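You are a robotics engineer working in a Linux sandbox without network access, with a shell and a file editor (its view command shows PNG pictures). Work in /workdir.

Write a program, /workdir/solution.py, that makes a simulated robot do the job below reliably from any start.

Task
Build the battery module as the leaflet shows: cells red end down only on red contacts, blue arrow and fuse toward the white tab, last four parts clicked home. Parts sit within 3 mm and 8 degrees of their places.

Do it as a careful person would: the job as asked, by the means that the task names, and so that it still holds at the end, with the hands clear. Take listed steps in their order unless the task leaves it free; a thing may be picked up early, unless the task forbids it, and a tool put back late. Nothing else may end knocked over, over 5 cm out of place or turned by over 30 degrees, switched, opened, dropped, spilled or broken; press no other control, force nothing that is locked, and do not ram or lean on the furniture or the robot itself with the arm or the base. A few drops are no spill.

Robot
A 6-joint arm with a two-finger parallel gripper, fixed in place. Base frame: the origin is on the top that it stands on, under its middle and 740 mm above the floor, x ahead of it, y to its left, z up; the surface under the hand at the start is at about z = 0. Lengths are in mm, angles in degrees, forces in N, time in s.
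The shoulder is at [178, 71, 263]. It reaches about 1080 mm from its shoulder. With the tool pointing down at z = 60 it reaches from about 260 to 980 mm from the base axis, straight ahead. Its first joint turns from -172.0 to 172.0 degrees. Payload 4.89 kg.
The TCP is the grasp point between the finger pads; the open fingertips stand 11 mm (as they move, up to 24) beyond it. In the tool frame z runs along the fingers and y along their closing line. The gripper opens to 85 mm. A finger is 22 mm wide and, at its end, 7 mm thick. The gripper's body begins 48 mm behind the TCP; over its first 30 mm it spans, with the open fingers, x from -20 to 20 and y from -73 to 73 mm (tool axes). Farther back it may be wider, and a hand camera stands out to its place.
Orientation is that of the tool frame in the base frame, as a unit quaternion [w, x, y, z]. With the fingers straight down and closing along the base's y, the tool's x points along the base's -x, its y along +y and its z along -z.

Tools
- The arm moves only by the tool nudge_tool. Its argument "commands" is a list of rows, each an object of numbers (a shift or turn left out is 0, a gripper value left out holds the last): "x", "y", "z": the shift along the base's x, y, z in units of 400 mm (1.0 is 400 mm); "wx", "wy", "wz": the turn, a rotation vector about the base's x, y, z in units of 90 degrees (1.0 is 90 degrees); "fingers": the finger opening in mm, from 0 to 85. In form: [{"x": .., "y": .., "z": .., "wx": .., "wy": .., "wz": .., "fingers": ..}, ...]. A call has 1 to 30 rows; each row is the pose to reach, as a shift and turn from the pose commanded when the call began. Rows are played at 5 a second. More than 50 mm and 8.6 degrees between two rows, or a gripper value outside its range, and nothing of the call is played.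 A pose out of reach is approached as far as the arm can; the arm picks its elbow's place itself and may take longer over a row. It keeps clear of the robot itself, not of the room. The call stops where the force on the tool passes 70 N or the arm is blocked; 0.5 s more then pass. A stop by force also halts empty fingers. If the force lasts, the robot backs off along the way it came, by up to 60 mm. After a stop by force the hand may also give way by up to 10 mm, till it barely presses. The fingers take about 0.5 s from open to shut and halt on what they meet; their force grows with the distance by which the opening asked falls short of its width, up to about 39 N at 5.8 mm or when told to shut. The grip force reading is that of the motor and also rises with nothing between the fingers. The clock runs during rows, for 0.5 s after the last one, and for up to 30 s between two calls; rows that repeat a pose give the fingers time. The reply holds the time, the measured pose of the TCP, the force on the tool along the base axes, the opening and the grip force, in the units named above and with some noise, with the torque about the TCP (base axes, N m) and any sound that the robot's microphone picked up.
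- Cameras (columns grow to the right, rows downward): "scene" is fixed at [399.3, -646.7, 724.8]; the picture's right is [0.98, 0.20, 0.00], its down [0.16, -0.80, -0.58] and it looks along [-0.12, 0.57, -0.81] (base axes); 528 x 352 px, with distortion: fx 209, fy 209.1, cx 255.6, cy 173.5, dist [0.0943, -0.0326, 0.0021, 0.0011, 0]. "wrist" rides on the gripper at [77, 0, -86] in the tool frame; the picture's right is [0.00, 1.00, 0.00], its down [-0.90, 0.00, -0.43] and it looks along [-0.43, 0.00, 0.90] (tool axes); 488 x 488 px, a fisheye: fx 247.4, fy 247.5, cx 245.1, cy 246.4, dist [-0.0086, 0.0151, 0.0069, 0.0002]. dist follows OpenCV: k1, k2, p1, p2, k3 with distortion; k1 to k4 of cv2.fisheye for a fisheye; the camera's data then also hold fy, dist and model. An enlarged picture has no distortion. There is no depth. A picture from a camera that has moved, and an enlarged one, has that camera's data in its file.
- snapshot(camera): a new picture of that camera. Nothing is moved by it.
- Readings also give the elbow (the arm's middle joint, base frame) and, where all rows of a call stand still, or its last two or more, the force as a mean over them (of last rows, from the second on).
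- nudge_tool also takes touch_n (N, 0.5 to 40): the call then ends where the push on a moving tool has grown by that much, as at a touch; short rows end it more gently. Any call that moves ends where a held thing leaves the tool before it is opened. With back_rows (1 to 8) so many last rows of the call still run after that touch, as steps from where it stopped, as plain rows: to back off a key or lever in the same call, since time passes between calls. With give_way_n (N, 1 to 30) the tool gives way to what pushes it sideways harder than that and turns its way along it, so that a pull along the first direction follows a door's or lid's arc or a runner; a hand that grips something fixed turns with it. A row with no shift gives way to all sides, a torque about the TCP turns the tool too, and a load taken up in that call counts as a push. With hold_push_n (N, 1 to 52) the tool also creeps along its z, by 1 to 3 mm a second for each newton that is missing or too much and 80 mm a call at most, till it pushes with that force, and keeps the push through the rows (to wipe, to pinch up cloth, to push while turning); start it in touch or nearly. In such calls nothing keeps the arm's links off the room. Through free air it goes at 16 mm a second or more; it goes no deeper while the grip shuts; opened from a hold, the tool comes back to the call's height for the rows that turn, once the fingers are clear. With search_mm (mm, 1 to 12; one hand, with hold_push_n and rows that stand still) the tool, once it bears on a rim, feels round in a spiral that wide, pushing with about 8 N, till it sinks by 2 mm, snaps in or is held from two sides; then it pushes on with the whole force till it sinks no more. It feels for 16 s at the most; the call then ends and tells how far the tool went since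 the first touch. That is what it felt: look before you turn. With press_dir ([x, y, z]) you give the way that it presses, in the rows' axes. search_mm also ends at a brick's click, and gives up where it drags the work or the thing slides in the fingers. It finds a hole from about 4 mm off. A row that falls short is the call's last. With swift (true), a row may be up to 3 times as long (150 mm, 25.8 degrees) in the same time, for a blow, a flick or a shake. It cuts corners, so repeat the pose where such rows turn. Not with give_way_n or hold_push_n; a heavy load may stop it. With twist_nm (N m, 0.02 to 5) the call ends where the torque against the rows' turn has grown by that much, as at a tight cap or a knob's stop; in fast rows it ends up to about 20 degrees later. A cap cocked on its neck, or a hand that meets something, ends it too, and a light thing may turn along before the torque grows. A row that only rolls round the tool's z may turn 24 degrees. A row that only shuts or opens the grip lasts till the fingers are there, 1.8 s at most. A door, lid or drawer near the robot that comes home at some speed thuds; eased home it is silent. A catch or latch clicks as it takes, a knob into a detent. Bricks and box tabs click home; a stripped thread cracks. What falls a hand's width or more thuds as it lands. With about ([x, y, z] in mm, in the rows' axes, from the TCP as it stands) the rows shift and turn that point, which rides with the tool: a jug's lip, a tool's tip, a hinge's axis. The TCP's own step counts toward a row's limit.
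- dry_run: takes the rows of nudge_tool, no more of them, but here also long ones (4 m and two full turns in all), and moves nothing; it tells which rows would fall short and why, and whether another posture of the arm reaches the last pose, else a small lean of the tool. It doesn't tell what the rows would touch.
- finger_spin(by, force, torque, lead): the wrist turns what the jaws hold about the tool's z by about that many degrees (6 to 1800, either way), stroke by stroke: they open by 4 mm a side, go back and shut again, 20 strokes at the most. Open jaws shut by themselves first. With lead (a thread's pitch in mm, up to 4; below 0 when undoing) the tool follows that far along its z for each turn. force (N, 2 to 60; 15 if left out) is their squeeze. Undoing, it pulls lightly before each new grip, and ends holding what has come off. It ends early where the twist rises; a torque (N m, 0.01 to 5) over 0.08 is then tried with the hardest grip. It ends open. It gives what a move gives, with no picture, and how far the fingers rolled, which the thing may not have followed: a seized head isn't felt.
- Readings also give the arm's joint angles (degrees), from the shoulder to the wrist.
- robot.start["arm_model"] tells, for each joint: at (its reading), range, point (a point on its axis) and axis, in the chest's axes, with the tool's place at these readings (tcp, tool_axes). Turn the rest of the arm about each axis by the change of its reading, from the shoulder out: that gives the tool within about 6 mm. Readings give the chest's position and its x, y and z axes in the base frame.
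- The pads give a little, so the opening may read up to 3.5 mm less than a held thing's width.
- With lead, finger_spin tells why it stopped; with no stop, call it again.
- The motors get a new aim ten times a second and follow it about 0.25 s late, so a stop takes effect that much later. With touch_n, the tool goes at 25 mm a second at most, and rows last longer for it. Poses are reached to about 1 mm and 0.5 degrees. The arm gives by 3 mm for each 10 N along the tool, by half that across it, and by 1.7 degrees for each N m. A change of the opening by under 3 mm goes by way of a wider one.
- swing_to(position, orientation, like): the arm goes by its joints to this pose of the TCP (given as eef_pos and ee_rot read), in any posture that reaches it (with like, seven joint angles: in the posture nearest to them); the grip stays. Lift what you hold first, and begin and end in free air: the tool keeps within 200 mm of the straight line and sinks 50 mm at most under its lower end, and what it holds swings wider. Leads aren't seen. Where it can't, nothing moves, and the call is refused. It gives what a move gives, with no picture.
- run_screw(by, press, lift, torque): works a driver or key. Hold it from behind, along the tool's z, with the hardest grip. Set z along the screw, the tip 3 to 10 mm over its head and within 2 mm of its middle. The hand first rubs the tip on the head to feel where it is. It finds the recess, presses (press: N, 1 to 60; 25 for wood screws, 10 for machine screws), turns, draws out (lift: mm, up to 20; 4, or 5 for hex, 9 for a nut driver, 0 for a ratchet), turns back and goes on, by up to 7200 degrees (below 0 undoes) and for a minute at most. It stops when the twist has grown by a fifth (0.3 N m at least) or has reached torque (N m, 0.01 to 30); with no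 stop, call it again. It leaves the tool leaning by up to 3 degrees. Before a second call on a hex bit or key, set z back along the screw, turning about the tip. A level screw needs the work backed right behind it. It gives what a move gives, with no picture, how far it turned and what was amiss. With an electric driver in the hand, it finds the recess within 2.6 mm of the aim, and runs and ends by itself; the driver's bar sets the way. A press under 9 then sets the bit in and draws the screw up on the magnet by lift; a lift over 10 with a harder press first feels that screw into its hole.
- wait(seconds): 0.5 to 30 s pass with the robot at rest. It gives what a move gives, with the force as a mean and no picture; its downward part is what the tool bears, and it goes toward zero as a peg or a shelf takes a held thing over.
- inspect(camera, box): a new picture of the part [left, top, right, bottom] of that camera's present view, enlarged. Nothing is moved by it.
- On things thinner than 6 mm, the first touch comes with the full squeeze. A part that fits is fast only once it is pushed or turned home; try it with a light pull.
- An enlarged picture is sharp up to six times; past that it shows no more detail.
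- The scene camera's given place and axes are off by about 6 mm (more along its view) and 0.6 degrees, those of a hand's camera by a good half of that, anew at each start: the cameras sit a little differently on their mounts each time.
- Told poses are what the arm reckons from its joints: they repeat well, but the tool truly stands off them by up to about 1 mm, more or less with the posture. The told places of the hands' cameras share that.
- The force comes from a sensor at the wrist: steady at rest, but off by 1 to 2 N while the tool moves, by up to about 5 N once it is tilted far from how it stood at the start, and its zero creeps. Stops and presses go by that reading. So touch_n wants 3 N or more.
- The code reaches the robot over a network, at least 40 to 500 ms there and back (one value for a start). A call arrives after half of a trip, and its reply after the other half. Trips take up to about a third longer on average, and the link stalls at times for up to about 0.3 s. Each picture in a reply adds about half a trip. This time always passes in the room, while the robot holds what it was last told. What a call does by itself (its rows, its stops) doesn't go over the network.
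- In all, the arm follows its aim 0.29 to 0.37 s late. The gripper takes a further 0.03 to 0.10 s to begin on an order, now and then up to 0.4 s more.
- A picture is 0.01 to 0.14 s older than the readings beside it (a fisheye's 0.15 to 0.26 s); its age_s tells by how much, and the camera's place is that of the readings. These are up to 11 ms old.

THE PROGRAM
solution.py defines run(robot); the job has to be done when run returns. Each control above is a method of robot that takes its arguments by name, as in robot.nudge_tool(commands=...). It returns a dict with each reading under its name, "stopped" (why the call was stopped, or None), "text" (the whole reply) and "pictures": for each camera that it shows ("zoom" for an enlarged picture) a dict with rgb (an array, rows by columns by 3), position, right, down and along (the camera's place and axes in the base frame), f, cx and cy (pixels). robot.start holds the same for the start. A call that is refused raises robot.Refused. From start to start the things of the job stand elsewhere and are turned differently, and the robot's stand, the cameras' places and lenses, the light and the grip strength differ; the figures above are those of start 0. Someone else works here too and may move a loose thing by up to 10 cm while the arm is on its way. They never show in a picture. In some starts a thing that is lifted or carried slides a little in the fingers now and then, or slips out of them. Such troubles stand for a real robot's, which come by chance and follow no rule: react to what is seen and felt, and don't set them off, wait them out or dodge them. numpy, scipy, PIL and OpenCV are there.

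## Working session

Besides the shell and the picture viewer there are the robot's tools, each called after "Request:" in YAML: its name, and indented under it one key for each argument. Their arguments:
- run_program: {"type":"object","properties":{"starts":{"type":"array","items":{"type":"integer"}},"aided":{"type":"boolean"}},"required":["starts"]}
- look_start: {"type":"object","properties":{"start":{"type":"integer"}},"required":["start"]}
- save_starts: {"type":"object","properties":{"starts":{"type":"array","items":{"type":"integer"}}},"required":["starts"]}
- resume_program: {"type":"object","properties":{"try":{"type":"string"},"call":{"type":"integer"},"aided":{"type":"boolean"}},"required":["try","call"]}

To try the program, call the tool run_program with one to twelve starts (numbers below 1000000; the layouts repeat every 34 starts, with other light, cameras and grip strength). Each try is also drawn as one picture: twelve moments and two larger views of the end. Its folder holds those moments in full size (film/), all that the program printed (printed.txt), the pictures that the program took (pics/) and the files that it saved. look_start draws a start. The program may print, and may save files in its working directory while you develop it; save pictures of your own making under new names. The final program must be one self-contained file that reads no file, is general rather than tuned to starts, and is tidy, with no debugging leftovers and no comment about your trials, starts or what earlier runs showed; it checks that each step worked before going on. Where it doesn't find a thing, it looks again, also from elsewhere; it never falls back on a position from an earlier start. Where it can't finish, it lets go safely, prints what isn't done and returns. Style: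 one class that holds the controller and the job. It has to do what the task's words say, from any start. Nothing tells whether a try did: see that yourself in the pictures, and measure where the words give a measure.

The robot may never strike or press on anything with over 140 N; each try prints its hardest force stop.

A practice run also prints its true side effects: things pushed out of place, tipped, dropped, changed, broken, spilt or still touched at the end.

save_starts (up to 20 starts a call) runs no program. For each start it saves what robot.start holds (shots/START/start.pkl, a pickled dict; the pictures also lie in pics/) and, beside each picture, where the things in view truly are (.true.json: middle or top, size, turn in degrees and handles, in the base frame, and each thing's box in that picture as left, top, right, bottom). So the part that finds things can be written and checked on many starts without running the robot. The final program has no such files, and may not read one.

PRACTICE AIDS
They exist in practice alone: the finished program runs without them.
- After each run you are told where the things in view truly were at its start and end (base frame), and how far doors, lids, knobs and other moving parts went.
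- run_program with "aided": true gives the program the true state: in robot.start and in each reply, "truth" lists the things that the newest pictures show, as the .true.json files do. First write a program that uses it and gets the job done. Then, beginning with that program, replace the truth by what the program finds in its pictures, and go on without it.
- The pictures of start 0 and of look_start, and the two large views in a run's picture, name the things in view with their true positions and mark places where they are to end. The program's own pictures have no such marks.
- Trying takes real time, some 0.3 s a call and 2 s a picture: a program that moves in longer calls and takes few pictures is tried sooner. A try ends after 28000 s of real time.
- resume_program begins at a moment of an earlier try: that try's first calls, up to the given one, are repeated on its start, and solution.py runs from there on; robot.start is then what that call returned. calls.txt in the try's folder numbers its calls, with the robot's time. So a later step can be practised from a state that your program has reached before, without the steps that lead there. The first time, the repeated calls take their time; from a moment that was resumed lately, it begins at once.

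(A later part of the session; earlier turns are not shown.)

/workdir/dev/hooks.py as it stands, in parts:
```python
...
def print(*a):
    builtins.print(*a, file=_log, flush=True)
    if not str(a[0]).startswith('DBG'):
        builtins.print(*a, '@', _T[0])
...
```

Request:
run_program:
  starts: [261,267,236,237,238,239,240,241,242,243,244,245]
  aided: true

```text
start 261: the program ran to its end; ended at 799 s after 559 calls; force stops 0; side effects: none; picture: runs/034_start261/film.png
truly, at the start (base frame, mm): green battery cell middle [936.0, -215.0, 33.0], turned -133.0 degrees; green battery cell middle [802.0, -226.0, 13.0], turned 23.0 degrees; green battery cell middle [754.0, -300.0, 33.0], turned -137.0 degrees; green battery cell middle [550.0, -399.0, 33.0], turned 44.0 degrees; green battery cell middle [779.0, -102.0, 39.0], turned -127.0 degrees; green battery cell middle [730.0, -120.0, 39.0], turned -104.0 degrees; green battery cell middle [682.0, -138.0, 39.0], turned -81.0 degrees; bus plate middle [469.0, -148.0, 27.0], turned 173.0 degrees; spacer sleeve middle [393.0, -381.0, 13.0], turned -2.0 degrees; guard board middle [672.0, -396.0, 10.0], turned -8.0 degrees; retainer cap middle [250.0, -414.0, 9.0], turned 23.0 degrees; orange fuse middle [164.0, -229.0, 5.0], turned 133.0 degrees; module case middle [912.0, -378.0, 68.0], turned 124.0 degrees; module lid middle [278.0, -335.0, 7.0], turned 179.0 degrees; contact base middle [550.0, -256.0, 22.0], turned 180.0 degrees; module leaflet middle [489.0, -567.0, 133.0], turned -178.0 degrees
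truly, at the end (base frame, mm): module case middle [550.0, -260.0, 92.0], turned 107.0 degrees; module lid middle [551.0, -260.0, 162.0], turned -105.0 degrees; contact base middle [550.0, -257.0, 22.0], turned 180.0 degrees; board rest middle [400.0, -310.0, 5.0], turned 180.0 degrees; module leaflet middle [489.0, -567.0, 133.0], turned -178.0 degrees; cell rack middle [740.0, -146.0, 9.0], turned -159.0 degrees; fuse block middle [295.0, -245.0, 9.0], turned 180.0 degrees
Trouble: the cell did not come down on the table. @ 221.5
Trouble: the cell has left the fingers. @ 419.4
The module is built. @ 794.7

start 267: the program ran to its end; ended at 933 s after 611 calls; force stops 0; side effects: none; picture: runs/034_start267/film.png
truly, at the start (base frame, mm): green battery cell middle [916.0, -403.0, 33.0], turned -107.0 degrees; green battery cell middle [799.0, -255.0, 39.0], turned 160.0 degrees; green battery cell middle [652.0, -460.0, 33.0], turned -135.0 degrees; green battery cell middle [479.0, -468.0, 33.0], turned -64.0 degrees; green battery cell middle [807.0, -194.0, 39.0], turned -131.0 degrees; green battery cell middle [757.0, -209.0, 39.0], turned -108.0 degrees; green battery cell middle [544.0, -177.0, 33.0], turned -135.0 degrees; bus plate middle [301.0, -217.0, 27.0], turned -5.0 degrees; spacer sleeve middle [493.0, -109.0, 13.0], turned 33.0 degrees; guard board middle [392.0, -383.0, 19.0], turned 116.0 degrees; retainer cap middle [142.0, -462.0, 9.0], turned 15.0 degrees; orange fuse middle [75.0, -290.0, 5.0], turned -65.0 degrees; module case middle [765.0, -401.0, 68.0], turned -54.0 degrees; module lid middle [221.0, -391.0, 7.0], turned 178.0 degrees; contact base middle [500.0, -306.0, 22.0], turned 180.0 degrees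; board rest middle [350.0, -360.0, 5.0], turned 180.0 degrees
truly, at the end (base frame, mm): module case middle [501.0, -310.0, 92.0], turned -63.0 degrees; module lid middle [501.0, -310.0, 162.0], turned -90.0 degrees; contact base middle [500.0, -307.0, 22.0], turned -180.0 degrees; board rest middle [350.0, -360.0, 5.0], turned -180.0 degrees; module leaflet middle [463.0, -628.0, 133.0], turned -173.0 degrees; fuse block middle [245.0, -295.0, 9.0], turned 180.0 degrees; cell rack middle [766.0, -235.0, 9.0], turned -163.0 degrees
Trouble: the cell has left the fingers. @ 162.4
Trouble: the cell has left the fingers. @ 242.8
Trouble: the cell has left the fingers. @ 343.1
Trouble: the fuse has left the fingers. @ 764.9
The module is built. @ 928.6

start 236: the program ran to its end; ended at 1162 s after 798 calls; force stops 0; side effects: none; picture: runs/034_start236/film.png
truly, at the start (base frame, mm): green battery cell middle [1006.0, -257.0, 33.0], turned -38.0 degrees; green battery cell middle [860.0, -260.0, 39.0], turned 140.0 degrees; green battery cell middle [808.0, -257.0, 39.0], turned 163.0 degrees; green battery cell middle [503.0, -359.0, 33.0], turned 5.0 degrees; green battery cell middle [900.0, -82.0, 33.0], turned 4.0 degrees; green battery cell middle [836.0, -203.0, 39.0], turned -128.0 degrees; green battery cell middle [785.0, -200.0, 39.0], turned -105.0 degrees; bus plate middle [641.0, -95.0, 27.0], turned -42.0 degrees; spacer sleeve middle [333.0, -477.0, 13.0], turned -59.0 degrees; guard board middle [550.0, -457.0, 10.0], turned -140.0 degrees; retainer cap middle [450.0, -133.0, 9.0], turned -171.0 degrees; orange fuse middle [415.0, -206.0, 5.0], turned 24.0 degrees; module case middle [765.0, -422.0, 68.0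], turned 173.0 degrees; module lid middle [224.0, -158.0, 7.0], turned -75.0 degrees; fuse block middle [345.0, -245.0, 9.0], turned 180.0 degrees; board rest middle [450.0, -310.0, 5.0], turned 180.0 degrees
truly, at the end (base frame, mm): module case middle [600.0, -260.0, 92.0], turned 172.0 degrees; module lid middle [601.0, -260.0, 161.0], turned -90.0 degrees; contact base middle [600.0, -256.0, 22.0], turned -179.0 degrees; board rest middle [450.0, -310.0, 5.0], turned 180.0 degrees; cell rack middle [835.0, -232.0, 9.0], turned 177.0 degrees; fuse block middle [345.0, -245.0, 9.0], turned 180.0 degrees; module leaflet middle [560.0, -627.0, 133.0], turned 179.0 degrees
Trouble: the cell has left the fingers. @ 108.8
Trouble: the cell is not where it was seen. @ 159.6
Trouble: the cell is not where it was seen. @ 268.3
Trouble: the cell has left the fingers. @ 378.8
Trouble: the cell does not sit in its place. @ 403.8
Trouble: the cell has left the fingers. @ 494.6
Trouble: the cell is not where it was seen. @ 592.0
Trouble: the sleeve has left the fingers. @ 821.8
Trouble: the fingers missed the fuse. @ 960.8
The module is built. @ 1158.6

start 237: the program ran to its end; ended at 916 s after 508 calls; force stops 0; side effects: none; picture: runs/034_start237/film.png
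truly, at the start (base frame, mm): green battery cell middle [803.0, -271.0, 39.0], turned -129.0 degrees; green battery cell middle [727.0, -308.0, 39.0], turned 143.0 degrees; green battery cell middle [635.0, -430.0, 33.0], turned 21.0 degrees; green battery cell middle [608.0, -373.0, 13.0], turned -88.0 degrees; green battery cell middle [771.0, -176.0, 13.0], turned -178.0 degrees; green battery cell middle [705.0, -56.0, 33.0], turned 71.0 degrees; green battery cell middle [649.0, -252.0, 39.0], turned -102.0 degrees; bus plate middle [471.0, -116.0, 27.0], turned -50.0 degrees; spacer sleeve middle [361.0, -106.0, 13.0], turned -159.0 degrees; guard board middle [322.0, -353.0, 18.0], turned 88.0 degrees; retainer cap middle [272.0, -221.0, 9.0], turned -123.0 degrees; orange fuse middle [101.0, -264.0, 5.0], turned -67.0 degrees; module case middle [465.0, -453.0, 68.0], turned -147.0 degrees; module lid middle [192.0, -458.0, 7.0], turned 14.0 degrees
truly, at the end (base frame, mm): module case middle [501.0, -310.0, 92.0], turned -133.0 degrees; module lid middle [500.0, -311.0, 162.0], turned 105.0 degrees; contact base middle [501.0, -307.0, 22.0], turned 180.0 degrees; board rest middle [345.0, -380.0, 5.0], turned -180.0 degrees; cell rack middle [701.0, -280.0, 9.0], turned -180.0 degrees; fuse block middle [245.0, -295.0, 9.0], turned 180.0 degrees; module leaflet middle [561.0, -649.0, 133.0], turned 179.0 degrees
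Trouble: the bus plate is not where it was seen. @ 506.8
The module is built. @ 910.4

start 238: the program ran to its end; ended at 834 s after 603 calls; force stops 0; side effects: none; picture: runs/034_start238/film.png
truly, at the start (base frame, mm): green battery cell middle [849.0, -414.0, 33.0], turned 20.0 degrees; green battery cell middle [705.0, -135.0, 39.0], turned 153.0 degrees; green battery cell middle [559.0, -341.0, 33.0], turned -110.0 degrees; green battery cell middle [426.0, -375.0, 33.0], turned -34.0 degrees; green battery cell middle [721.0, -75.0, 39.0], turned -138.0 degrees; green battery cell middle [669.0, -84.0, 39.0], turned -115.0 degrees; green battery cell middle [618.0, -93.0, 39.0], turned -92.0 degrees; bus plate middle [288.0, -94.0, 27.0], turned -65.0 degrees; spacer sleeve middle [379.0, -119.0, 13.0], turned 22.0 degrees; guard board middle [303.0, -393.0, 10.0], turned 107.0 degrees; retainer cap middle [120.0, -272.0, 9.0], turned 162.0 degrees; orange fuse middle [273.0, -219.0, 5.0], turned 128.0 degrees; module case middle [585.0, -448.0, 68.0], turned -93.0 degrees; module lid middle [168.0, -379.0, 7.0], turned -84.0 degrees; module leaflet middle [292.0, -576.0, 133.0], turned 179.0 degrees; board rest middle [300.0, -310.0, 5.0], turned 180.0 degrees
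truly, at the end (base frame, mm): module case middle [450.0, -260.0, 92.0], turned -91.0 degrees; module lid middle [450.0, -260.0, 161.0], turned -90.0 degrees; contact base middle [450.0, -257.0, 22.0], turned -180.0 degrees; board rest middle [300.0, -310.0, 5.0], turned 180.0 degrees; fuse block middle [195.0, -245.0, 9.0], turned 180.0 degrees; cell rack middle [674.0, -112.0, 9.0], turned -170.0 degrees; module leaflet middle [292.0, -576.0, 133.0], turned 179.0 degrees
Trouble: the cell has left the fingers. @ 110.8
Trouble: the cell does not sit in its place. @ 135.9
Trouble: the bus plate is not where it was seen. @ 479.4
The module is built. @ 830.2

start 239: the program ran to its end; ended at 946 s after 593 calls; force stops 0; side effects: none; picture: runs/034_start239/film.png
truly, at the start (base frame, mm): green battery cell middle [389.0, -804.0, 33.0], turned -119.0 degrees; green battery cell middle [358.0, -662.0, 33.0], turned 171.0 degrees; green battery cell middle [282.0, -746.0, 33.0], turned 31.0 degrees; green battery cell middle [388.0, -585.0, 33.0], turned -27.0 degrees; green battery cell middle [573.0, -695.0, 39.0], turned 163.0 degrees; green battery cell middle [539.0, -656.0, 39.0], turned -174.0 degrees; green battery cell middle [543.0, -570.0, 13.0], turned 135.0 degrees; bus plate middle [337.0, -332.0, 27.0], turned -77.0 degrees; spacer sleeve middle [-12.0, -263.0, 13.0], turned 44.0 degrees; guard board middle [433.0, -444.0, 10.0], turned 57.0 degrees; retainer cap middle [159.0, -555.0, 9.0], turned -173.0 degrees; orange fuse middle [215.0, -289.0, 5.0], turned 10.0 degrees; module case middle [225.0, -688.0, 68.0], turned -56.0 degrees; module lid middle [18.0, -406.0, 7.0], turned -142.0 degrees; board rest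 middle [134.0, -431.0, 5.0], turned 135.0 degrees; fuse block middle [106.0, -311.0, 9.0], turned 135.0 degrees
truly, at the end (base frame, mm): module case middle [276.0, -502.0, 92.0], turned -46.0 degrees; module lid middle [275.0, -502.0, 162.0], turned -90.0 degrees; contact base middle [278.0, -499.0, 22.0], turned 135.0 degrees; board rest middle [134.0, -431.0, 5.0], turned 135.0 degrees; fuse block middle [106.0, -311.0, 9.0], turned 135.0 degrees; module leaflet middle [36.0, -750.0, 133.0], turned 134.0 degrees; cell rack middle [517.0, -674.0, 9.0], turned 131.0 degrees
Trouble: the cell did not come down on the table. @ 345.3
Trouble: the cell has left the fingers. @ 414.4
The module is built. @ 941.3

start 240: the program ran to its end; ended at 772 s after 504 calls; force stops 0; side effects: none; picture: runs/034_start240/film.png
truly, at the start (base frame, mm): green battery cell middle [889.0, -211.0, 33.0], turned -117.0 degrees; green battery cell middle [780.0, -268.0, 13.0], turned 1.0 degrees; green battery cell middle [722.0, -203.0, 39.0], turned 168.0 degrees; green battery cell middle [494.0, -425.0, 33.0], turned 155.0 degrees; green battery cell middle [799.0, -145.0, 39.0], turned -146.0 degrees; green battery cell middle [747.0, -146.0, 39.0], turned -123.0 degrees; green battery cell middle [634.0, -270.0, 33.0], turned -20.0 degrees; bus plate middle [390.0, -75.0, 27.0], turned 9.0 degrees; spacer sleeve middle [106.0, -388.0, 13.0], turned 18.0 degrees; guard board middle [529.0, -150.0, 10.0], turned -49.0 degrees; retainer cap middle [423.0, -195.0, 9.0], turned 73.0 degrees; orange fuse middle [355.0, -183.0, 5.0], turned 171.0 degrees; module case middle [800.0, -404.0, 68.0], turned -125.0 degrees; module lid middle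 [207.0, -470.0, 7.0], turned -102.0 degrees; module leaflet middle [477.0, -668.0, 133.0], turned 178.0 degrees; board rest middle [350.0, -360.0, 5.0], turned 180.0 degrees
truly, at the end (base frame, mm): module case middle [500.0, -310.0, 92.0], turned -143.0 degrees; module lid middle [500.0, -310.0, 161.0], turned -105.0 degrees; contact base middle [500.0, -306.0, 22.0], turned -180.0 degrees; board rest middle [350.0, -360.0, 5.0], turned 180.0 degrees; fuse block middle [245.0, -295.0, 9.0], turned 180.0 degrees; cell rack middle [748.0, -174.0, 9.0], turned -178.0 degrees; module leaflet middle [477.0, -668.0, 133.0], turned 178.0 degrees
The module is built. @ 767.8

start 241: the program ran to its end; ended at 904 s after 542 calls; force stops 0; side effects: none; picture: runs/034_start241/film.png
truly, at the start (base frame, mm): green battery cell middle [1012.0, -262.0, 33.0], turned 37.0 degrees; green battery cell middle [870.0, -256.0, 39.0], turned 146.0 degrees; green battery cell middle [818.0, -259.0, 39.0], turned 169.0 degrees; green battery cell middle [712.0, -360.0, 13.0], turned -100.0 degrees; green battery cell middle [893.0, -47.0, 33.0], turned 110.0 degrees; green battery cell middle [842.0, -202.0, 39.0], turned -122.0 degrees; green battery cell middle [790.0, -204.0, 39.0], turned -99.0 degrees; bus plate middle [504.0, -423.0, 27.0], turned 3.0 degrees; spacer sleeve middle [498.0, -156.0, 13.0], turned 166.0 degrees; guard board middle [584.0, -4.0, 10.0], turned 107.0 degrees; retainer cap middle [578.0, -131.0, 9.0], turned 29.0 degrees; orange fuse middle [385.0, -149.0, 5.0], turned -134.0 degrees; module case middle [807.0, -370.0, 68.0], turned -123.0 degrees; module lid middle [315.0, -401.0, 7.0], turned -80.0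 degrees; board rest middle [450.0, -310.0, 5.0], turned 180.0 degrees; fuse block middle [345.0, -245.0, 9.0], turned 180.0 degrees
truly, at the end (base frame, mm): module case middle [600.0, -261.0, 92.0], turned -123.0 degrees; module lid middle [600.0, -261.0, 161.0], turned -90.0 degrees; contact base middle [600.0, -257.0, 22.0], turned 179.0 degrees; board rest middle [450.0, -310.0, 5.0], turned 180.0 degrees; cell rack middle [843.0, -230.0, 9.0], turned -177.0 degrees; fuse block middle [345.0, -245.0, 9.0], turned 180.0 degrees; module leaflet middle [639.0, -597.0, 133.0], turned 179.0 degrees
The module is built. @ 899.0

start 242: the program ran to its end; ended at 1350 s after 809 calls; force stops 0; side effects: none; picture: runs/034_start242/film.png
truly, at the start (base frame, mm): green battery cell middle [804.0, -234.0, 39.0], turned 8.0 degrees; green battery cell middle [736.0, -284.0, 39.0], turned 153.0 degrees; green battery cell middle [685.0, -293.0, 39.0], turned 176.0 degrees; green battery cell middle [607.0, -368.0, 33.0], turned 82.0 degrees; green battery cell middle [752.0, -224.0, 39.0], turned -138.0 degrees; green battery cell middle [700.0, -233.0, 39.0], turned -115.0 degrees; green battery cell middle [551.0, -130.0, 33.0], turned -127.0 degrees; bus plate middle [309.0, -182.0, 27.0], turned -49.0 degrees; spacer sleeve middle [465.0, -161.0, 13.0], turned 67.0 degrees; guard board middle [366.0, -399.0, 17.0], turned 97.0 degrees; retainer cap middle [248.0, -409.0, 9.0], turned 128.0 degrees; orange fuse middle [406.0, -208.0, 5.0], turned 97.0 degrees; module case middle [721.0, -436.0, 68.0], turned -13.0 degrees; module lid middle [481.0, -457.0, 7.0], turned 115.0 degrees
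truly, at the end (base frame, mm): green battery cell middle [477.0, -324.0, 48.0], turned 75.0 degrees; green battery cell middle [500.0, -337.0, 48.0], turned 176.0 degrees; green battery cell middle [476.0, -297.0, 48.0], turned 79.0 degrees; green battery cell middle [500.0, -283.0, 48.0], turned 54.0 degrees; bus plate middle [499.0, -310.0, 100.0], turned 180.0 degrees; spacer sleeve middle [500.0, -311.0, 98.0], turned 67.0 degrees; guard board middle [537.0, -123.0, 35.0], turned -40.0 degrees; retainer cap middle [496.0, -170.0, 9.0], turned 59.0 degrees; orange fuse middle [532.0, -127.0, 8.0], turned -46.0 degrees; module case middle [721.0, -436.0, 68.0], turned -13.0 degrees; module lid middle [481.0, -457.0, 7.0], turned 115.0 degrees; contact base middle [500.0, -307.0, 22.0], turned 180.0 degrees; cell rack middle [705.0, -261.0, 9.0], turned -170.0 degrees; board rest middle [350.0, -360.0, 5.0], turned 180.0 degrees; fuse block middle [245.0, -295.0, 9.0], turned 180.0 degrees
Trouble: a part has popped out. @ 712.3
Trouble: the fuse did not come down on the table. @ 725.0
Trouble: the fuse did not come down on the table. @ 750.1
Trouble: the fuse did not come down on the table. @ 760.0
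Trouble: the fuse did not come down on the table. @ 785.5
Trouble: the fuse did not come down on the table. @ 795.4
Trouble: the fuse did not come down on the table. @ 829.4
Trouble: the fuse did not come down on the table. @ 839.1
Trouble: the fuse did not come down on the table. @ 873.5
Trouble: the fuse did not come down on the table. @ 883.2
Trouble: the fuse did not come down on the table. @ 927.6
Trouble: the fuse did not come down on the table. @ 937.2
Trouble: the fuse did not come down on the table. @ 982.6
Trouble: the fuse did not come down on the table. @ 992.5
Trouble: the fuse did not come down on the table. @ 1050.3
Trouble: the fuse did not come down on the table. @ 1059.9
Trouble: the fuse did not come down on the table. @ 1123.5
Trouble: the fuse did not come down on the table. @ 1133.2
Trouble: the fuse did not come down on the table. @ 1193.5
Trouble: the fuse did not come down on the table. @ 1203.3
Trouble: the fuse did not come down on the table. @ 1265.4
Trouble: the fuse did not come down on the table. @ 1275.3
Trouble: the fuse did not come down on the table. @ 1334.8
Given up, as too many tries have failed.  Not done: fuse, case, lid. @ 1334.8
Trouble: the fuse did not come down on the table. @ 1344.6

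start 243: the program ran to its end; ended at 734 s after 515 calls; force stops 0; side effects: none; picture: runs/034_start243/film.png
truly, at the start (base frame, mm): green battery cell middle [910.0, -297.0, 13.0], turned -98.0 degrees; green battery cell middle [823.0, -377.0, 13.0], turned 2.0 degrees; green battery cell middle [742.0, -313.0, 39.0], turned 164.0 degrees; green battery cell middle [590.0, -297.0, 33.0], turned -115.0 degrees; green battery cell middle [807.0, -87.0, 33.0], turned -161.0 degrees; green battery cell middle [770.0, -258.0, 39.0], turned -127.0 degrees; green battery cell middle [718.0, -256.0, 39.0], turned -104.0 degrees; bus plate middle [401.0, -153.0, 27.0], turned 115.0 degrees; spacer sleeve middle [87.0, -413.0, 13.0], turned -103.0 degrees; guard board middle [459.0, -493.0, 10.0], turned 7.0 degrees; retainer cap middle [103.0, -361.0, 9.0], turned -64.0 degrees; orange fuse middle [279.0, -128.0, 5.0], turned 50.0 degrees; module case middle [721.0, -451.0, 68.0], turned -25.0 degrees; module lid middle [243.0, -402.0, 7.0], turned -173.0 degrees; module leaflet middle [481.0, -675.0, 133.0], turned -177.0 degrees; board rest middle [350.0, -360.0, 5.0], turned 180.0 degrees
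truly, at the end (base frame, mm): module case middle [501.0, -310.0, 92.0], turned -38.0 degrees; module lid middle [501.0, -310.0, 161.0], turned -105.0 degrees; contact base middle [500.0, -307.0, 22.0], turned -180.0 degrees; board rest middle [350.0, -360.0, 5.0], turned 180.0 degrees; fuse block middle [245.0, -295.0, 9.0], turned 180.0 degrees; cell rack middle [769.0, -286.0, 9.0], turned 178.0 degrees; module leaflet middle [481.0, -675.0, 133.0], turned -177.0 degrees
The module is built. @ 730.3

start 244: the program ran to its end; ended at 791 s after 547 calls; force stops 0; side effects: none; picture: runs/034_start244/film.png
truly, at the start (base frame, mm): green battery cell middle [899.0, -280.0, 33.0], turned -92.0 degrees; green battery cell middle [853.0, -195.0, 39.0], turned 133.0 degrees; green battery cell middle [801.0, -186.0, 39.0], turned 156.0 degrees; green battery cell middle [727.0, -334.0, 33.0], turned -171.0 degrees; green battery cell middle [888.0, -144.0, 39.0], turned -158.0 degrees; green battery cell middle [837.0, -135.0, 39.0], turned -135.0 degrees; green battery cell middle [786.0, -126.0, 39.0], turned -112.0 degrees; bus plate middle [495.0, -82.0, 27.0], turned -52.0 degrees; spacer sleeve middle [313.0, -156.0, 13.0], turned 84.0 degrees; guard board middle [367.0, -431.0, 10.0], turned -165.0 degrees; retainer cap middle [284.0, -408.0, 9.0], turned -178.0 degrees; orange fuse middle [468.0, -242.0, 10.0], turned 2.0 degrees; module case middle [524.0, -404.0, 68.0], turned 0.0 degrees; module lid middle [195.0, -459.0, 7.0], turned -9.0 degrees; module leaflet middle [538.0, -604.0, 133.0], turned 177.0 degrees; board rest middle [400.0, -310.0, 5.0], turned 180.0 degrees
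truly, at the end (base frame, mm): module case middle [551.0, -260.0, 92.0], turned 21.0 degrees; module lid middle [551.0, -260.0, 161.0], turned 105.0 degrees; contact base middle [550.0, -257.0, 22.0], turned -180.0 degrees; board rest middle [400.0, -310.0, 5.0], turned 180.0 degrees; fuse block middle [295.0, -245.0, 9.0], turned 180.0 degrees; module leaflet middle [538.0, -604.0, 133.0], turned 177.0 degrees; cell rack middle [832.0, -163.0, 9.0], turned 170.0 degrees
Trouble: the fingers met something on the way to the fuse. @ 612.4
The module is built. @ 787.4

start 245: the program ran to its end; ended at 852 s after 525 calls; force stops 0; side effects: none; picture: runs/034_start245/film.png
truly, at the start (base frame, mm): green battery cell middle [929.0, -268.0, 13.0], turned 94.0 degrees; green battery cell middle [815.0, -292.0, 39.0], turned 142.0 degrees; green battery cell middle [763.0, -291.0, 39.0], turned 165.0 degrees; green battery cell middle [405.0, -347.0, 33.0], turned 60.0 degrees; green battery cell middle [842.0, -236.0, 39.0], turned -149.0 degrees; green battery cell middle [790.0, -235.0, 39.0], turned -126.0 degrees; green battery cell middle [639.0, -267.0, 33.0], turned -80.0 degrees; bus plate middle [487.0, -131.0, 27.0], turned 98.0 degrees; spacer sleeve middle [315.0, -226.0, 13.0], turned 63.0 degrees; guard board middle [609.0, -449.0, 10.0], turned 178.0 degrees; retainer cap middle [452.0, -453.0, 9.0], turned 143.0 degrees; orange fuse middle [80.0, -401.0, 5.0], turned -27.0 degrees; module case middle [727.0, -443.0, 68.0], turned -94.0 degrees; module lid middle [192.0, -469.0, 7.0], turned 104.0 degrees; contact base middle [500.0, -307.0, 22.0], turned 180.0 degrees; board rest middle [350.0, -360.0, 5.0],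 turned 180.0 degrees
truly, at the end (base frame, mm): module case middle [500.0, -311.0, 92.0], turned -96.0 degrees; module lid middle [500.0, -311.0, 161.0], turned 90.0 degrees; contact base middle [500.0, -307.0, 22.0], turned -180.0 degrees; board rest middle [350.0, -360.0, 5.0], turned 180.0 degrees; module leaflet middle [537.0, -631.0, 133.0], turned 177.0 degrees; fuse block middle [245.0, -295.0, 9.0], turned 180.0 degrees; cell rack middle [789.0, -263.0, 9.0], turned 179.0 degrees
The module is built. @ 848.1
```

```bash
cd /workdir; awk '/DBG STEP 9/,0' runs/034_start242/log.txt | head -90 | cut -c1-240; python3 dev/t_tol2.py 'runs/034_start*'; grep -h "DBG centre" runs/034_start*/log.txt
```

```text
DBG STEP 9 board t 562.5
DBG 52 t566 locate board 0.75 [ 365.5 -399.1   17.2] tilt 11.4 [0.37, 0.36] | true-est [ 0.5  0.1 -0.2] tilt 11 yaw 97.0
DBG grip board lean 0 room 2.28 suits True open 23
DBG 53 t572 locate board 0.74 [ 365.4 -399.    16.6] tilt 11.4 [0.3, 0.3] | true-est [ 0.6 -0.   0.4] tilt 11 yaw 97.0
DBG squeeze gap 12.8 F [ 0.1 -0.1  0.8] off [-0.6 -0.4 -0.5]
DBG 54 t587 in hand board 0.75 [ 499.2 -308.9  154.3] tilt 0.1 [ 0.8  0.3 -0.9] [ 0.  -0.  -0.1] | true-est [ 0.8 -1.1 -0.3] tilt 0 yaw 179.0
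DBG felt [-0.3 -0.   0.2] [-0.8  0.   1.3] True
DBG 55 t600 built board 0.87 [ 499.  -311.1  120.8] tilt 0.2 [-0.8 -1.6 -0.1] [ 0.1  0.2 -0.1] | true-est [ 1.  -0.9  0.2] tilt 0 yaw 180.0
DBG under bus plate 0.79 [-0.3 -1.9  0. ] [ 0.  -1.6 73. ] -0.2
DBG STEP 10 cap t 599.9
DBG 56 t604 locate cap 0.87 [ 247.2 -408.5    8.9] tilt 0.0 [0.87] | true-est [ 0.8 -0.5  0.1] tilt 0 yaw 128.0
DBG grip cap lean 0 room 3.0 suits True open 39
DBG 57 t608 locate cap 0.85 [ 247.5 -408.4    8.9] tilt 0.0 [0.85] | true-est [ 0.5 -0.6  0.1] tilt 0 yaw 128.0
DBG squeeze gap 24.8 F [-1.2 -0.4  0.2] off [ 0.2 -0.   0.1]
DBG 58 t623 in hand cap 0.92 [ 498.  -309.9  152.6] tilt 0.5 [-1.2  0.8  0.3] [-0.  -0.5  0. ] | true-est [ 1.  -0.1  0.4] tilt 0 yaw -112.0
DBG felt [ 0.2 -0.4  5.3] [-0.5 -0.3  0.7] False
DBG creep 10.1 [-0.3  0.8 -0.3]
DBG creep 10.1 [-0.5  0.6 -0.2]
DBG creep 9.1 [-0.2  0.8 -0.4]
DBG creep 8.0 [ 0.1  0.5 -0.5]
DBG creep 7.2 [0.3 0.  0.9]
DBG creep 7.1 [0.6 0.  2. ]
DBG creep 7.0 [0.  0.5 4.7]
DBG creep 7.0 [0.5 0.2 4.7]
DBG creep 6.9 [-0.1  0.7  7.4]
DBG creep 6.9 [0.  0.2 9.7]
DBG creep 6.9 [0.2 0.3 9.5]
DBG heard: snap 1 nudge_tool
DBG creep 6.3 [0.9 0.7 9.7]
DBG centre [-0.1 -1.8] [0.6 0.  0.5]
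DBG centred [-0.1 -0.8] [ 0.  -0.3  0. ] None
DBG 59 t652 built cap 0.93 [ 498.6 -311.1  123.4] tilt 0.4 [-0.8 -0.5  1.1] [ 0.4 -0.   0.1] | true-est [ 0.4  0.1 -0.4] tilt 0 yaw -112.0
DBG under board 0.92 [-0.9  0.2 -0.1] [ -0.9  -0.5 110.8] -0.2
DBG STEP 11 fuse t 652.5
DBG 60 t656 locate fuse 0.95 [ 405.4 -207.8    4.5] tilt 90.0 [0.95] | true-est [ 0.6 -0.2  0.5] tilt 90 yaw 97.0
DBG grip fuse lean 30 room 1.49 suits True open 43
DBG 61 t668 locate fuse 0.91 [ 405.4 -207.8    4.5] tilt 90.0 [0.91] | true-est [ 0.6 -0.2  0.5] tilt 90 yaw 97.0
DBG squeeze gap 28.8 F [-1.   0.9  2.3] off [-0.6 -0.3  0.1]
DBG 62 t683 in hand fuse 0.90 [ 497.5 -285.   158.9] tilt 0.3 [-0.2 -0.9  0.3] [-0.3 -0.3 -0.2] | true-est [ 0.5 -2.   0.1] tilt 1 yaw 180.0
DBG creep 7.3 [0.1 0.2 0.5]
DBG creep 6.3 [ 0.1  0.1 -0.1]
DBG creep 5.3 [0.1 0.1 0.1]
DBG creep 4.7 [0.2 0.4 0.5]
DBG creep 4.6 [0.3 0.6 0.3]
DBG creep 3.3 [0.1 0.1 0. ]
DBG creep 2.5 [-0.3  0.5  0.3]
DBG creep 1.6 [0.3 0.8 1.3]
DBG creep 1.0 [-0.1  0.8  1.8]
DBG creep 0.4 [0.  0.5 2.6]
DBG creep -0.1 [0.4 1.5 3.4]
DBG felt [-0.3  0.   7.9] [0.3 2.2 6. ] False
DBG creep 13.5 [0.6 1.9 4.1]
DBG creep 11.6 [0.9 0.5 3. ]
DBG creep 11.6 [-0.3  0.9  3.9]
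DBG creep 11.4 [-0.1  1.1  4.5]
DBG creep 10.3 [0.3 0.5 5.4]
DBG creep 9.8 [0.2 1.2 6.6]
DBG creep 9.3 [ 0.4 -0.1  7.1]
DBG creep 9.1 [0.3 0.8 7.9]
DBG creep 7.7 [ 0.6 -0.3  6.9]
DBG creep 7.4 [-0.9  0.2  7.7]
DBG creep 7.0 [-0.6  0.7 10.8]
DBG heard: pop 0 nudge_tool
DBG creep 6.4 [0.5 1.  7.8]
Trouble: a part has popped out.
DBG 63 t719 in hand fuse 0.68 [ 683.5 -104.4   46.6] tilt 87.1 [ 1.1 -0.3  0.9] [-0.2  3.3 -0.1] | true-est [-0.5  0.4  0.4] tilt 90 yaw -135.0
Trouble: the fuse did not come down on the table.
DBG stock [] missing {}
DBG 64 t745 in hand fuse 0.74 [ 503.5 -133.7   49.1] tilt 89.5 [ 0.3 -0.3 -0.3] [-0.1  0.2 -0. ] | true-est [ 0.5  0.7 -0.1] tilt 92 yaw -135.0
Trouble: the fuse did not come down on the table.
DBG 65 t754 in hand fuse 0.82 [ 472.1 -133.6   50.6] tilt 89.9 [ 0.8 -0.4 -1.7] [0.1 0.2 0.2] | true-est [ 1.9 -0.4 -0.6] tilt 93 yaw -135.0
Trouble: the fuse did not come down on the table.
DBG stock [] missing {}
DBG 66 t780 in hand fuse 0.82 [ 528.6 -135.4   49.2] tilt 89.8 [ 0.2 -1.1 -0.3] [-0.3  0.1  0.2] | true-est [ 0.4 -2.6 -1.2] tilt 93 yaw -180.0
Trouble: the fuse did not come down on the table.
DBG 67 t790 in hand fuse 0.79 [ 498.4 -106.3   49.1] tilt 89.8 [ 0.2 -1.4 -0.3] [-0.2  0.   0.1] | true-est [ 0.6 -2.7 -1.1] tilt 93 yaw -180.0
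Trouble: the fuse did not come down on the table.
DBG stock [] missing {}
DBG stock [] missing {}
DBG 68 t824 in hand fuse 0.85 [ 558.3 -137.2   49. ] tilt 89.9 [-0.7 -1.1  1.3] [-0.  -0.1  0.3] | true-est [ 0.7 -1.8 -1. ] tilt 93 yaw 180.0
Trouble: the fuse did not come down on the table.
DBG 69 t834 in hand fuse 0.83 [ 528.8 -137.6   48.7] tilt 90.2 [-0.5 -1.1  1.1] [-0.3 -0.4  0.2] | true-est [ 0.2 -0.4 -0.7] tilt 93 yaw 180.0
Trouble: the fuse did not come down on the table.
DBG stock [] missing {}
DBG stock [] missing {}
DBG 70 t868 in hand fuse 0.83 [ 528.9 -136.3   49.3] tilt 89.7 [ 0.2 -1.  -0.1] [-0.   0.1  0.2] | true-est [ 1.1 -0.7 -0.3] tilt 92 yaw 180.0
Trouble: the fuse did not come down on the table.
DBG 71 t878 in hand fuse 0.84 [ 528.3 -135.9   49.5] tilt 89.9 [ 0.1 -0.9 -0.2] [-0.2  0.1  0.3] | true-est [ 0.7 -1.1 -0.5] tilt 93 yaw -180.0
Trouble: the fuse did not come down on the table.
DBG stock [] missing {}
236 plate [ 0.8 -0.7] 0 sleeve [ 1.8 -0.7] board [ 0.8 -0.7] 0 cap [ 0.8 -0.7] fuse [ 0.8 -0.7] 1 cells [ 0.3 -0.1]
237 plate [ 0.5 -0.3] 0 sleeve [-0.5 -0.3] board [-0.5 -0.3] 0 cap [ 0.5 -0.3] fuse [-0.5 -0.3] 0 cells [ 0.1 -0. ]
238 plate [ 0.5 -0. ] 0 sleeve [ 0.5 -0. ] board [0.5 1. ] 0 cap [ 0.5 -0. ] fuse [0.5 1. ] 0 cells [0.5 0.1]
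239 plate [0.9 0.2] -1 sleeve [-0.5  0.2] board [0.2 0.9] -1 cap [0.9 0.2] fuse [0.7 0.9] -1 cells [-0.1  0. ]
240 plate [ 0.5 -0. ] 0 sleeve [ 0.5 -0. ] board [ 0.5 -0. ] 0 cap [ 0.5 -0. ] fuse [ 0.5 -0. ] -1 cells [-0.4  0.1]
241 plate [1.2 0.7] 0 sleeve [0.2 0.6] board [ 1.2 -0.3] 0 cap [1.2 0.7] fuse [1.2 0.1] 1 cells [0.  0.2]
243 plate [-0.2  0.3] 0 sleeve [-0.2  0.3] board [-0.2  0.3] 1 cap [-0.2  0.3] fuse [-0.2  0.3] 0 cells [ 0.4 -0.2]
244 plate [ 0.2 -0.3] 0 sleeve [ 0.2 -0.3] board [-0.8 -0.3] 0 cap [ 0.2 -0.3] fuse [-0.8 -0.3] 1 cells [-0.3 -0. ]
245 plate [ 0.5 -0.7] 0 sleeve [ 1.5 -0.7] board [ 1.5 -0.7] 0 cap [ 0.5 -0.7] fuse [ 1.5 -1.7] 1 cells [ 0.1 -0.2]
261 plate [-0.8 -0.7] -1 sleeve [-0.8 -0.7] board [0.2 0.3] -1 cap [-0.8 -0.7] fuse [ 0.2 -0.7] 0 cells [-0.3 -0.4]
267 plate [ 0.2 -0.3] 0 sleeve [ 0.2 -0.3] board [ 0.2 -0.3] 1 cap [ 0.2 -0.3] fuse [ 0.2 -0.3] 1 cells [-0.3  0.1]
bus plate [ 0.4 -0.2] [0.5 0.4] max 1.3
spacer sleeve [ 0.3 -0.2] [0.8 0.4] max 2.0
guard board [ 0.3 -0. ] [0.7 0.6] max 1.6
retainer cap [ 0.4 -0.2] [0.5 0.4] max 1.3
orange fuse [ 0.4 -0.1] [0.7 0.7] max 2.2
DBG centre [-0.9 -2.2] [-0.4 -0.4  2.1]
DBG centred [ 0.1 -0.2] [-0.5 -0.8  1. ] None
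DBG centre [-0.7  1.3] [-1.7 -2.5  2. ]
DBG centred [-0.2  0.3] [-1.8 -1.8  1.7] None
DBG centre [-0.3 -2.2] [0.  0.5 0.1]
DBG centred [ 0.1 -0.4] [-0.4  0.   0.2] None
DBG centre [0.5 0.4] [-1.4 -0.3  1.7]
DBG centre [0.6 0.2] [-0.7 -0.7  0.2]
DBG centre [ 0.7 -0.6] [-1.5 -0.1  3.9]
DBG centred [0.1 0.4] [-1.4 -0.6  2.9] None
DBG centre [-0.7 -0.1] [-0.6  0.   0.7]
DBG centred [0.3 0.1] [-0.8  0.3  0.1] None
DBG centre [0.9 0.8] [-0.7 -0.2  1.2]
DBG centred [ 0.3 -0.4] [0.1 0.8 0.5] None
DBG centre [ 0.1 -1.3] [-0.4  0.8  0.8]
DBG centred [ 0.1 -0.4] [-0.2  0.1  0.4] None
DBG centre [-0.5  0.7] [-0.6  2.7 -1.1]
DBG centred [-0.5 -0.2] [-0.5  3.  -1.7] None
DBG centre [-0.1 -1.9] [-0.4  0.3  0.2]
DBG centred [-0.1 -0.5] [ 0.2 -0.6 -0.7] None
DBG centre [0.5 0.4] [ 3.  -0.5  0.9]
DBG centre [-0.1 -1.8] [0.6 0.  0.5]
DBG centred [-0.1 -0.8] [ 0.  -0.3  0. ] None
DBG centre [-0.  -1.8] [ 0.2 -0.4  0.6]
DBG centred [-0.1  0.2] [ 0.3 -0.6  0.1] None
DBG centre [0.2 0.7] [-0.8  1.4  3.1]
DBG centred [-0.7 -0. ] [-0.2  1.4  1.1] None
DBG centre [-0.1 -1.3] [-0.5 -0.7  0.9]
DBG centred [ 0.5 -0. ] [-0.6 -1.2  0.4] None
DBG centre [ 0.2 -0.5] [-1.7 -1.5 -0.9]
DBG centre [ 0.7 -0.3] [-0.3 -0.7  1.6]
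DBG centred [-0.1 -0.4] [ 0.4 -0.6  1. ] None
DBG centre [1.1 1.6] [ 3.7 -3.5  4.4]
DBG centred [-0.1  0.8] [ 4.1 -2.1  3.4] None
DBG centre [ 1.7 -1.4] [0.3 0.2 0.5]
DBG centred [-0.  -0.3] [ 0.4  0.5 -0.2] None
DBG centre [ 1.9 -1. ] [-0.8 -4.9 -3. ]
DBG centred [ 0.6 -0.1] [-0.7 -5.1 -3.9] None
DBG centre [-0.4 -0.9] [-0.3 -0.2  0.6]
DBG centred [ 0.7 -0.6] [-1.1 -0.8  0.5] None
DBG centre [ 0.6 -0.8] [-0.5  1.1  3. ]
DBG centred [ 0.2 -0.1] [-0.3  0.3  1.7] None
```

```bash
cd /workdir && cat > dev/t_fuse.py <<'EOF'
import glob,sys,re,numpy as np
for f in sorted(sum((glob.glob(a+'/log.txt') for a in sys.argv[1:]),[])):
    L=open(f).read().split('\n')
    try: i=next(k for k,l in enumerate(L) if l.startswith('DBG STEP 11'))
    except StopIteration: continue
    j=next((k for k in range(i,len(L)) if 'heard' in L[k] and ('snap' in L[k] or 'pop' in L[k])),None)
    if j is None: continue
    lean=[l for l in L[i:j] if l.startswith('DBG grip fuse')][-1].split()[4]
    k=max(k for k in range(i,j) if L[k].startswith('DBG felt'))
    ih=[l for l in L[i:j] if 'in hand fuse' in l][-1]
    cr=[(float(l.split()[2]),np.array(l[l.index('[')+1:-1].split(),float)) for l in L[k:j+2] if l.startswith('DBG creep')]
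    print(f[-20:-8],L[j].split()[2],'lean',lean,ih[ih.index('true-est'):][8:40],' '.join(f"{h-6:.1f}:{F[2]:.0f}" for h,F in cr[-9:]), 'side',np.round(max(np.hypot(*F[:2]) for h,F in cr),1) if cr else '')
EOF
python3 dev/t_fuse.py 'runs/03[1-4]_start*'
```

```text
031_start170 snap lean 30  [-2.   0.3 -1.1] tilt 0 yaw -18 7.0:3 6.0:4 6.0:4 5.4:5 4.8:7 3.5:6 3.0:5 2.7:5 1.1:5 side 1.1
031_start196 snap lean 45  [ 0.3 -0.6 -1.5] tilt 0 yaw 179 7.0:5 6.5:7 6.4:7 5.8:8 5.3:9 3.5:6 3.4:6 2.3:6 side 1.1
031_start201 snap lean 30  [-0.7 -1.   0. ] tilt 4 yaw -17 6.4:3 5.4:5 5.4:5 5.0:6 4.4:7 2.6:7 2.5:6 1.9:5 1.0:6 side 1.2
031_start202 snap lean 30  [-1.   0.4 -0.4] tilt 0 yaw 1.0 6.2:2 5.6:4 5.2:4 5.1:4 4.3:6 3.9:6 3.8:6 1.6:5 0.5:6 side 1.9
031_start203 snap lean -30  [-0.7  1.2  0.9] tilt 0 yaw 0.0 5.7:3 5.1:4 4.7:5 4.5:5 4.3:5 3.5:7 3.1:8 1.1:6 0.6:7 side 1.3
031_start205 snap lean -30  [-0.2  0.4  0.8] tilt 0 yaw -45 5.1:4 4.3:5 3.9:6 3.7:6 2.9:7 2.6:8 0.5:6 0.5:6 -0.5:6 side 0.8
031_start206 snap lean 30  [-0.8  0.  -0.2] tilt 0 yaw -18 6.3:2 6.0:3 5.2:4 4.7:6 4.3:7 2.7:6 2.6:6 1.7:6 1.0:6 side 0.5
031_start207 snap lean 30  [ 1.2  1.2 -1.6] tilt 0 yaw -17 6.8:3 6.3:4 5.8:5 5.2:6 5.1:6 4.3:8 3.2:6 2.7:6 1.4:6 side 0.5
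031_start208 snap lean 30  [-1.4 -0.2 -0.3] tilt 0 yaw 180 6.7:3 6.4:4 5.7:6 5.2:6 4.5:8 2.8:6 2.8:6 2.0:6 side 0.9
031_start209 snap lean 38  [-1.6 -0.  -2.6] tilt 0 yaw 1.0 7.8:5 7.2:6 6.9:7 6.5:7 4.8:6 4.1:7 3.3:7 side 1.3
031_start210 snap lean -30  [0.4 1.  1.2] tilt 1 yaw 0.0 4.9:3 4.5:4 4.1:6 3.8:6 3.4:6 3.0:7 2.7:8 1.1:6 0.1:7 side 1.2
031_start211 snap lean -45  [0.3 1.6 0.6] tilt 0 yaw -2.0 6.3:3 5.6:3 5.1:5 4.7:6 4.5:6 3.7:7 2.2:6 1.1:6 side 0.8
032_start212 snap lean 30  [-0.8  0.8  0.2] tilt 0 yaw -89 5.7:2 5.3:3 4.6:4 4.2:5 3.6:6 3.6:6 2.8:8 1.1:4 0.6:6 side 0.8
032_start213 snap lean 30  [ 0.7 -1.8  0.7] tilt 1 yaw 1.0 4.4:4 3.9:5 3.9:5 3.1:6 2.6:8 1.5:6 0.2:6 0.2:6 -0.9:6 side 0.8
032_start214 snap lean 30  [1.7 0.7 0.5] tilt 1 yaw -180.0 5.3:2 4.4:4 4.4:4 3.9:5 3.1:6 3.0:6 1.8:5 0.9:5 0.0:7 side 0.9
032_start215 snap lean 30  [-0.7 -1.5 -0.3] tilt 0 yaw -17 6.6:3 6.2:3 5.3:5 4.8:6 4.4:7 2.8:5 2.3:6 2.0:6 0.9:6 side 0.9
032_start216 snap lean 30  [ 0.4 -0.5 -0.1] tilt 0 yaw 1.0 5.9:3 5.2:5 5.1:5 4.2:6 3.3:7 3.3:8 2.8:9 0.8:6 -0.4:6 side 1.3
032_start217 snap lean 30  [-1.3 -0.   0.1] tilt 0 yaw 178 5.7:2 5.3:4 4.5:5 4.1:6 3.7:7 3.4:7 2.0:6 1.6:6 0.5:6 side 1.1
032_start218 snap lean 30  [0.8 0.4 0. ] tilt 0 yaw -178.0 6.0:4 5.2:5 5.2:5 4.4:6 4.2:7 3.0:6 1.8:6 1.5:6 0.1:7 side 1.1
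032_start219 snap lean -30  [-0.3  0.7  0.4] tilt 0 yaw -1. 5.5:3 4.8:4 4.3:6 4.0:6 3.4:7 2.9:8 1.7:6 0.9:6 0.1:6 side 1.3
032_start220 snap lean -30  [-0.6  1.5  0.6] tilt 1 yaw 180 5.6:3 4.6:4 4.6:5 4.1:5 3.7:6 2.7:8 2.7:8 0.7:6 0.3:7 side 1.1
032_start221 snap lean 30  [ 1.2 -0.8  0.7] tilt 2 yaw -17 5.5:4 5.3:4 4.5:6 4.0:7 3.7:8 2.3:6 1.8:6 1.0:6 0.2:6 side 1.1
032_start222 snap lean 30  [-1.6  0.7  0.1] tilt 1 yaw -17 6.0:3 5.1:3 4.6:5 4.3:6 4.0:6 3.3:7 1.7:5 1.2:5 0.2:5 side 1.0
032_start223 snap lean 30  [-0.4 -0.7 -0.2] tilt 1 yaw -1. 7.6:3 6.7:5 6.6:4 6.2:6 5.1:7 5.1:7 3.6:6 2.9:6 2.5:6 side 1.0
033_start224 snap lean 30  [-0.4  2.2  0.4] tilt 1 yaw 179 5.1:3 4.9:4 4.3:5 3.8:6 3.1:7 1.6:6 1.1:6 0.7:7 -0.1:6 side 1.1
033_start225 snap lean 30  [ 0.5 -0.5  0.6] tilt 1 yaw 0.0 5.9:4 5.3:5 4.8:6 4.4:6 4.0:7 3.6:8 1.5:6 1.4:6 0.8:7 side 1.5
033_start226 snap lean 30  [ 1.4 -0.4 -2.3] tilt 1 yaw 135 7.3:6 6.8:6 6.7:6 5.6:8 4.2:6 3.2:6 side 0.8
033_start227 pop lean 45  [-0.5 -2.5  2.8] tilt 0 yaw 180 -0.9:0 -1.5:1 -1.8:3 -2.0:4 -2.4:6 -2.6:7 -2.7:9 -2.8:9 -4.8:8 side 1.6
033_start228 snap lean -45  [-0.8  0.   0.7] tilt 0 yaw -2. 5.1:3 4.7:4 3.8:6 3.7:6 3.4:6 3.1:8 1.2:7 0.9:6 -0.8:6 side 1.3
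033_start229 snap lean -30  [-0.7 -0.1 -0. ] tilt 0 yaw 0.0 6.4:3 6.2:4 5.4:5 5.0:5 4.3:6 3.8:7 3.8:7 1.6:6 1.2:6 side 1.0
033_start230 snap lean 45  [-1.4  0.3  0.1] tilt 2 yaw 179 6.7:3 6.5:4 5.4:5 4.9:6 4.6:7 4.4:7 3.2:6 2.2:6 1.3:6 side 0.8
033_start231 snap lean 30  [-0.4  1.5  1.1] tilt 0 yaw 2.0 5.8:2 5.1:4 5.0:4 4.3:4 3.4:6 2.9:7 2.9:7 1.0:6 0.3:6 side 1.0
033_start232 snap lean 30  [-0.1  0.5 -0.6] tilt 3 yaw -44 7.5:2 6.6:4 6.6:4 5.7:5 5.7:5 5.0:7 4.2:6 2.2:6 2.1:6 side 1.4
033_start233 snap lean -30  [ 1.  -0.6  1.1] tilt 0 yaw -1. 5.7:3 5.4:3 4.5:5 4.5:5 4.0:6 3.5:7 3.1:8 1.6:6 0.6:6 side 1.4
033_start234 snap lean 30  [ 1.1 -1.4 -1.9] tilt 0 yaw 1.0 6.9:4 6.5:5 6.2:6 5.4:7 5.4:7 5.0:8 2.8:6 1.8:5 side 1.1
033_start235 snap lean 30  [ 0.9 -1.   2.1] tilt 1 yaw -18 4.3:3 3.3:4 3.3:4 2.6:6 2.1:7 0.8:5 0.4:5 -0.2:6 -0.9:6 side 0.8
034_start236 snap lean -30  [-2.2  0.6  0.8] tilt 1 yaw 1.0 4.2:3 3.8:4 2.9:6 2.9:6 2.4:6 0.8:5 0.0:6 -0.3:6 -1.7:6 side 1.0
034_start237 snap lean 30  [ 0.3  0.7 -2.6] tilt 0 yaw 0.0 7.3:5 6.9:4 6.1:6 5.9:7 5.5:8 3.2:6 3.2:6 2.0:6 side 1.3
034_start238 snap lean 30  [ 0.1 -0.9  0.4] tilt 0 yaw 179 6.4:4 6.2:4 5.5:6 5.0:6 4.4:7 3.7:9 2.0:7 1.5:6 0.7:6 side 0.8
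034_start239 snap lean -30  [0.7 0.9 1.2] tilt 0 yaw -46.0 4.4:4 4.4:4 3.6:5 3.6:5 2.7:7 2.3:8 0.3:6 0.2:6 -0.8:6 side 1.6
034_start240 snap lean 30  [-0.1 -1.2  0.7] tilt 0 yaw 180 4.5:4 4.3:4 3.6:6 3.1:6 2.8:7 1.8:9 0.6:7 0.3:7 -1.0:7 side 1.2
034_start241 snap lean 30  [-0.6  1.3 -0.9] tilt 0 yaw 179 6.3:3 6.1:3 5.2:5 4.8:5 4.5:6 3.6:7 2.1:6 1.9:5 0.5:6 side 1.4
034_start242 pop lean 30  [ 0.5 -2.   0.1] tilt 1 yaw 180 5.4:4 4.3:5 3.8:7 3.3:7 3.1:8 1.7:7 1.4:8 1.0:11 0.4:8 side 2.0
034_start243 snap lean 30  [-0.2 -0.1  0.9] tilt 0 yaw -17 4.9:2 4.5:3 3.9:4 3.2:6 2.8:7 2.5:7 2.3:7 0.6:6 -0.6:6 side 0.8
034_start244 snap lean -30  [-0.8 -0.1  1.3] tilt 1 yaw 1.0 4.7:4 4.5:4 3.7:5 3.2:6 3.2:6 2.4:7 1.1:6 0.9:6 -0.4:6 side 0.8
034_start245 snap lean 30  [-1.5  0.1 -1.3] tilt 0 yaw 0.0 6.8:4 6.7:4 6.1:5 5.6:6 4.8:8 4.4:8 3.4:6 2.2:6 1.4:7 side 0.9
034_start261 snap lean 30  [0.4 0.4 1.3] tilt 0 yaw 180.0 5.8:3 5.6:3 4.9:5 4.4:6 3.8:6 2.8:8 2.7:8 1.0:6 0.5:6 side 1.3
034_start267 snap lean 30  [-1.2 -0.6 -1.8] tilt 1 yaw 1.0 6.9:4 6.1:4 5.6:6 5.5:7 5.1:7 3.4:6 2.9:6 2.6:6 1.1:6 side 0.7
```

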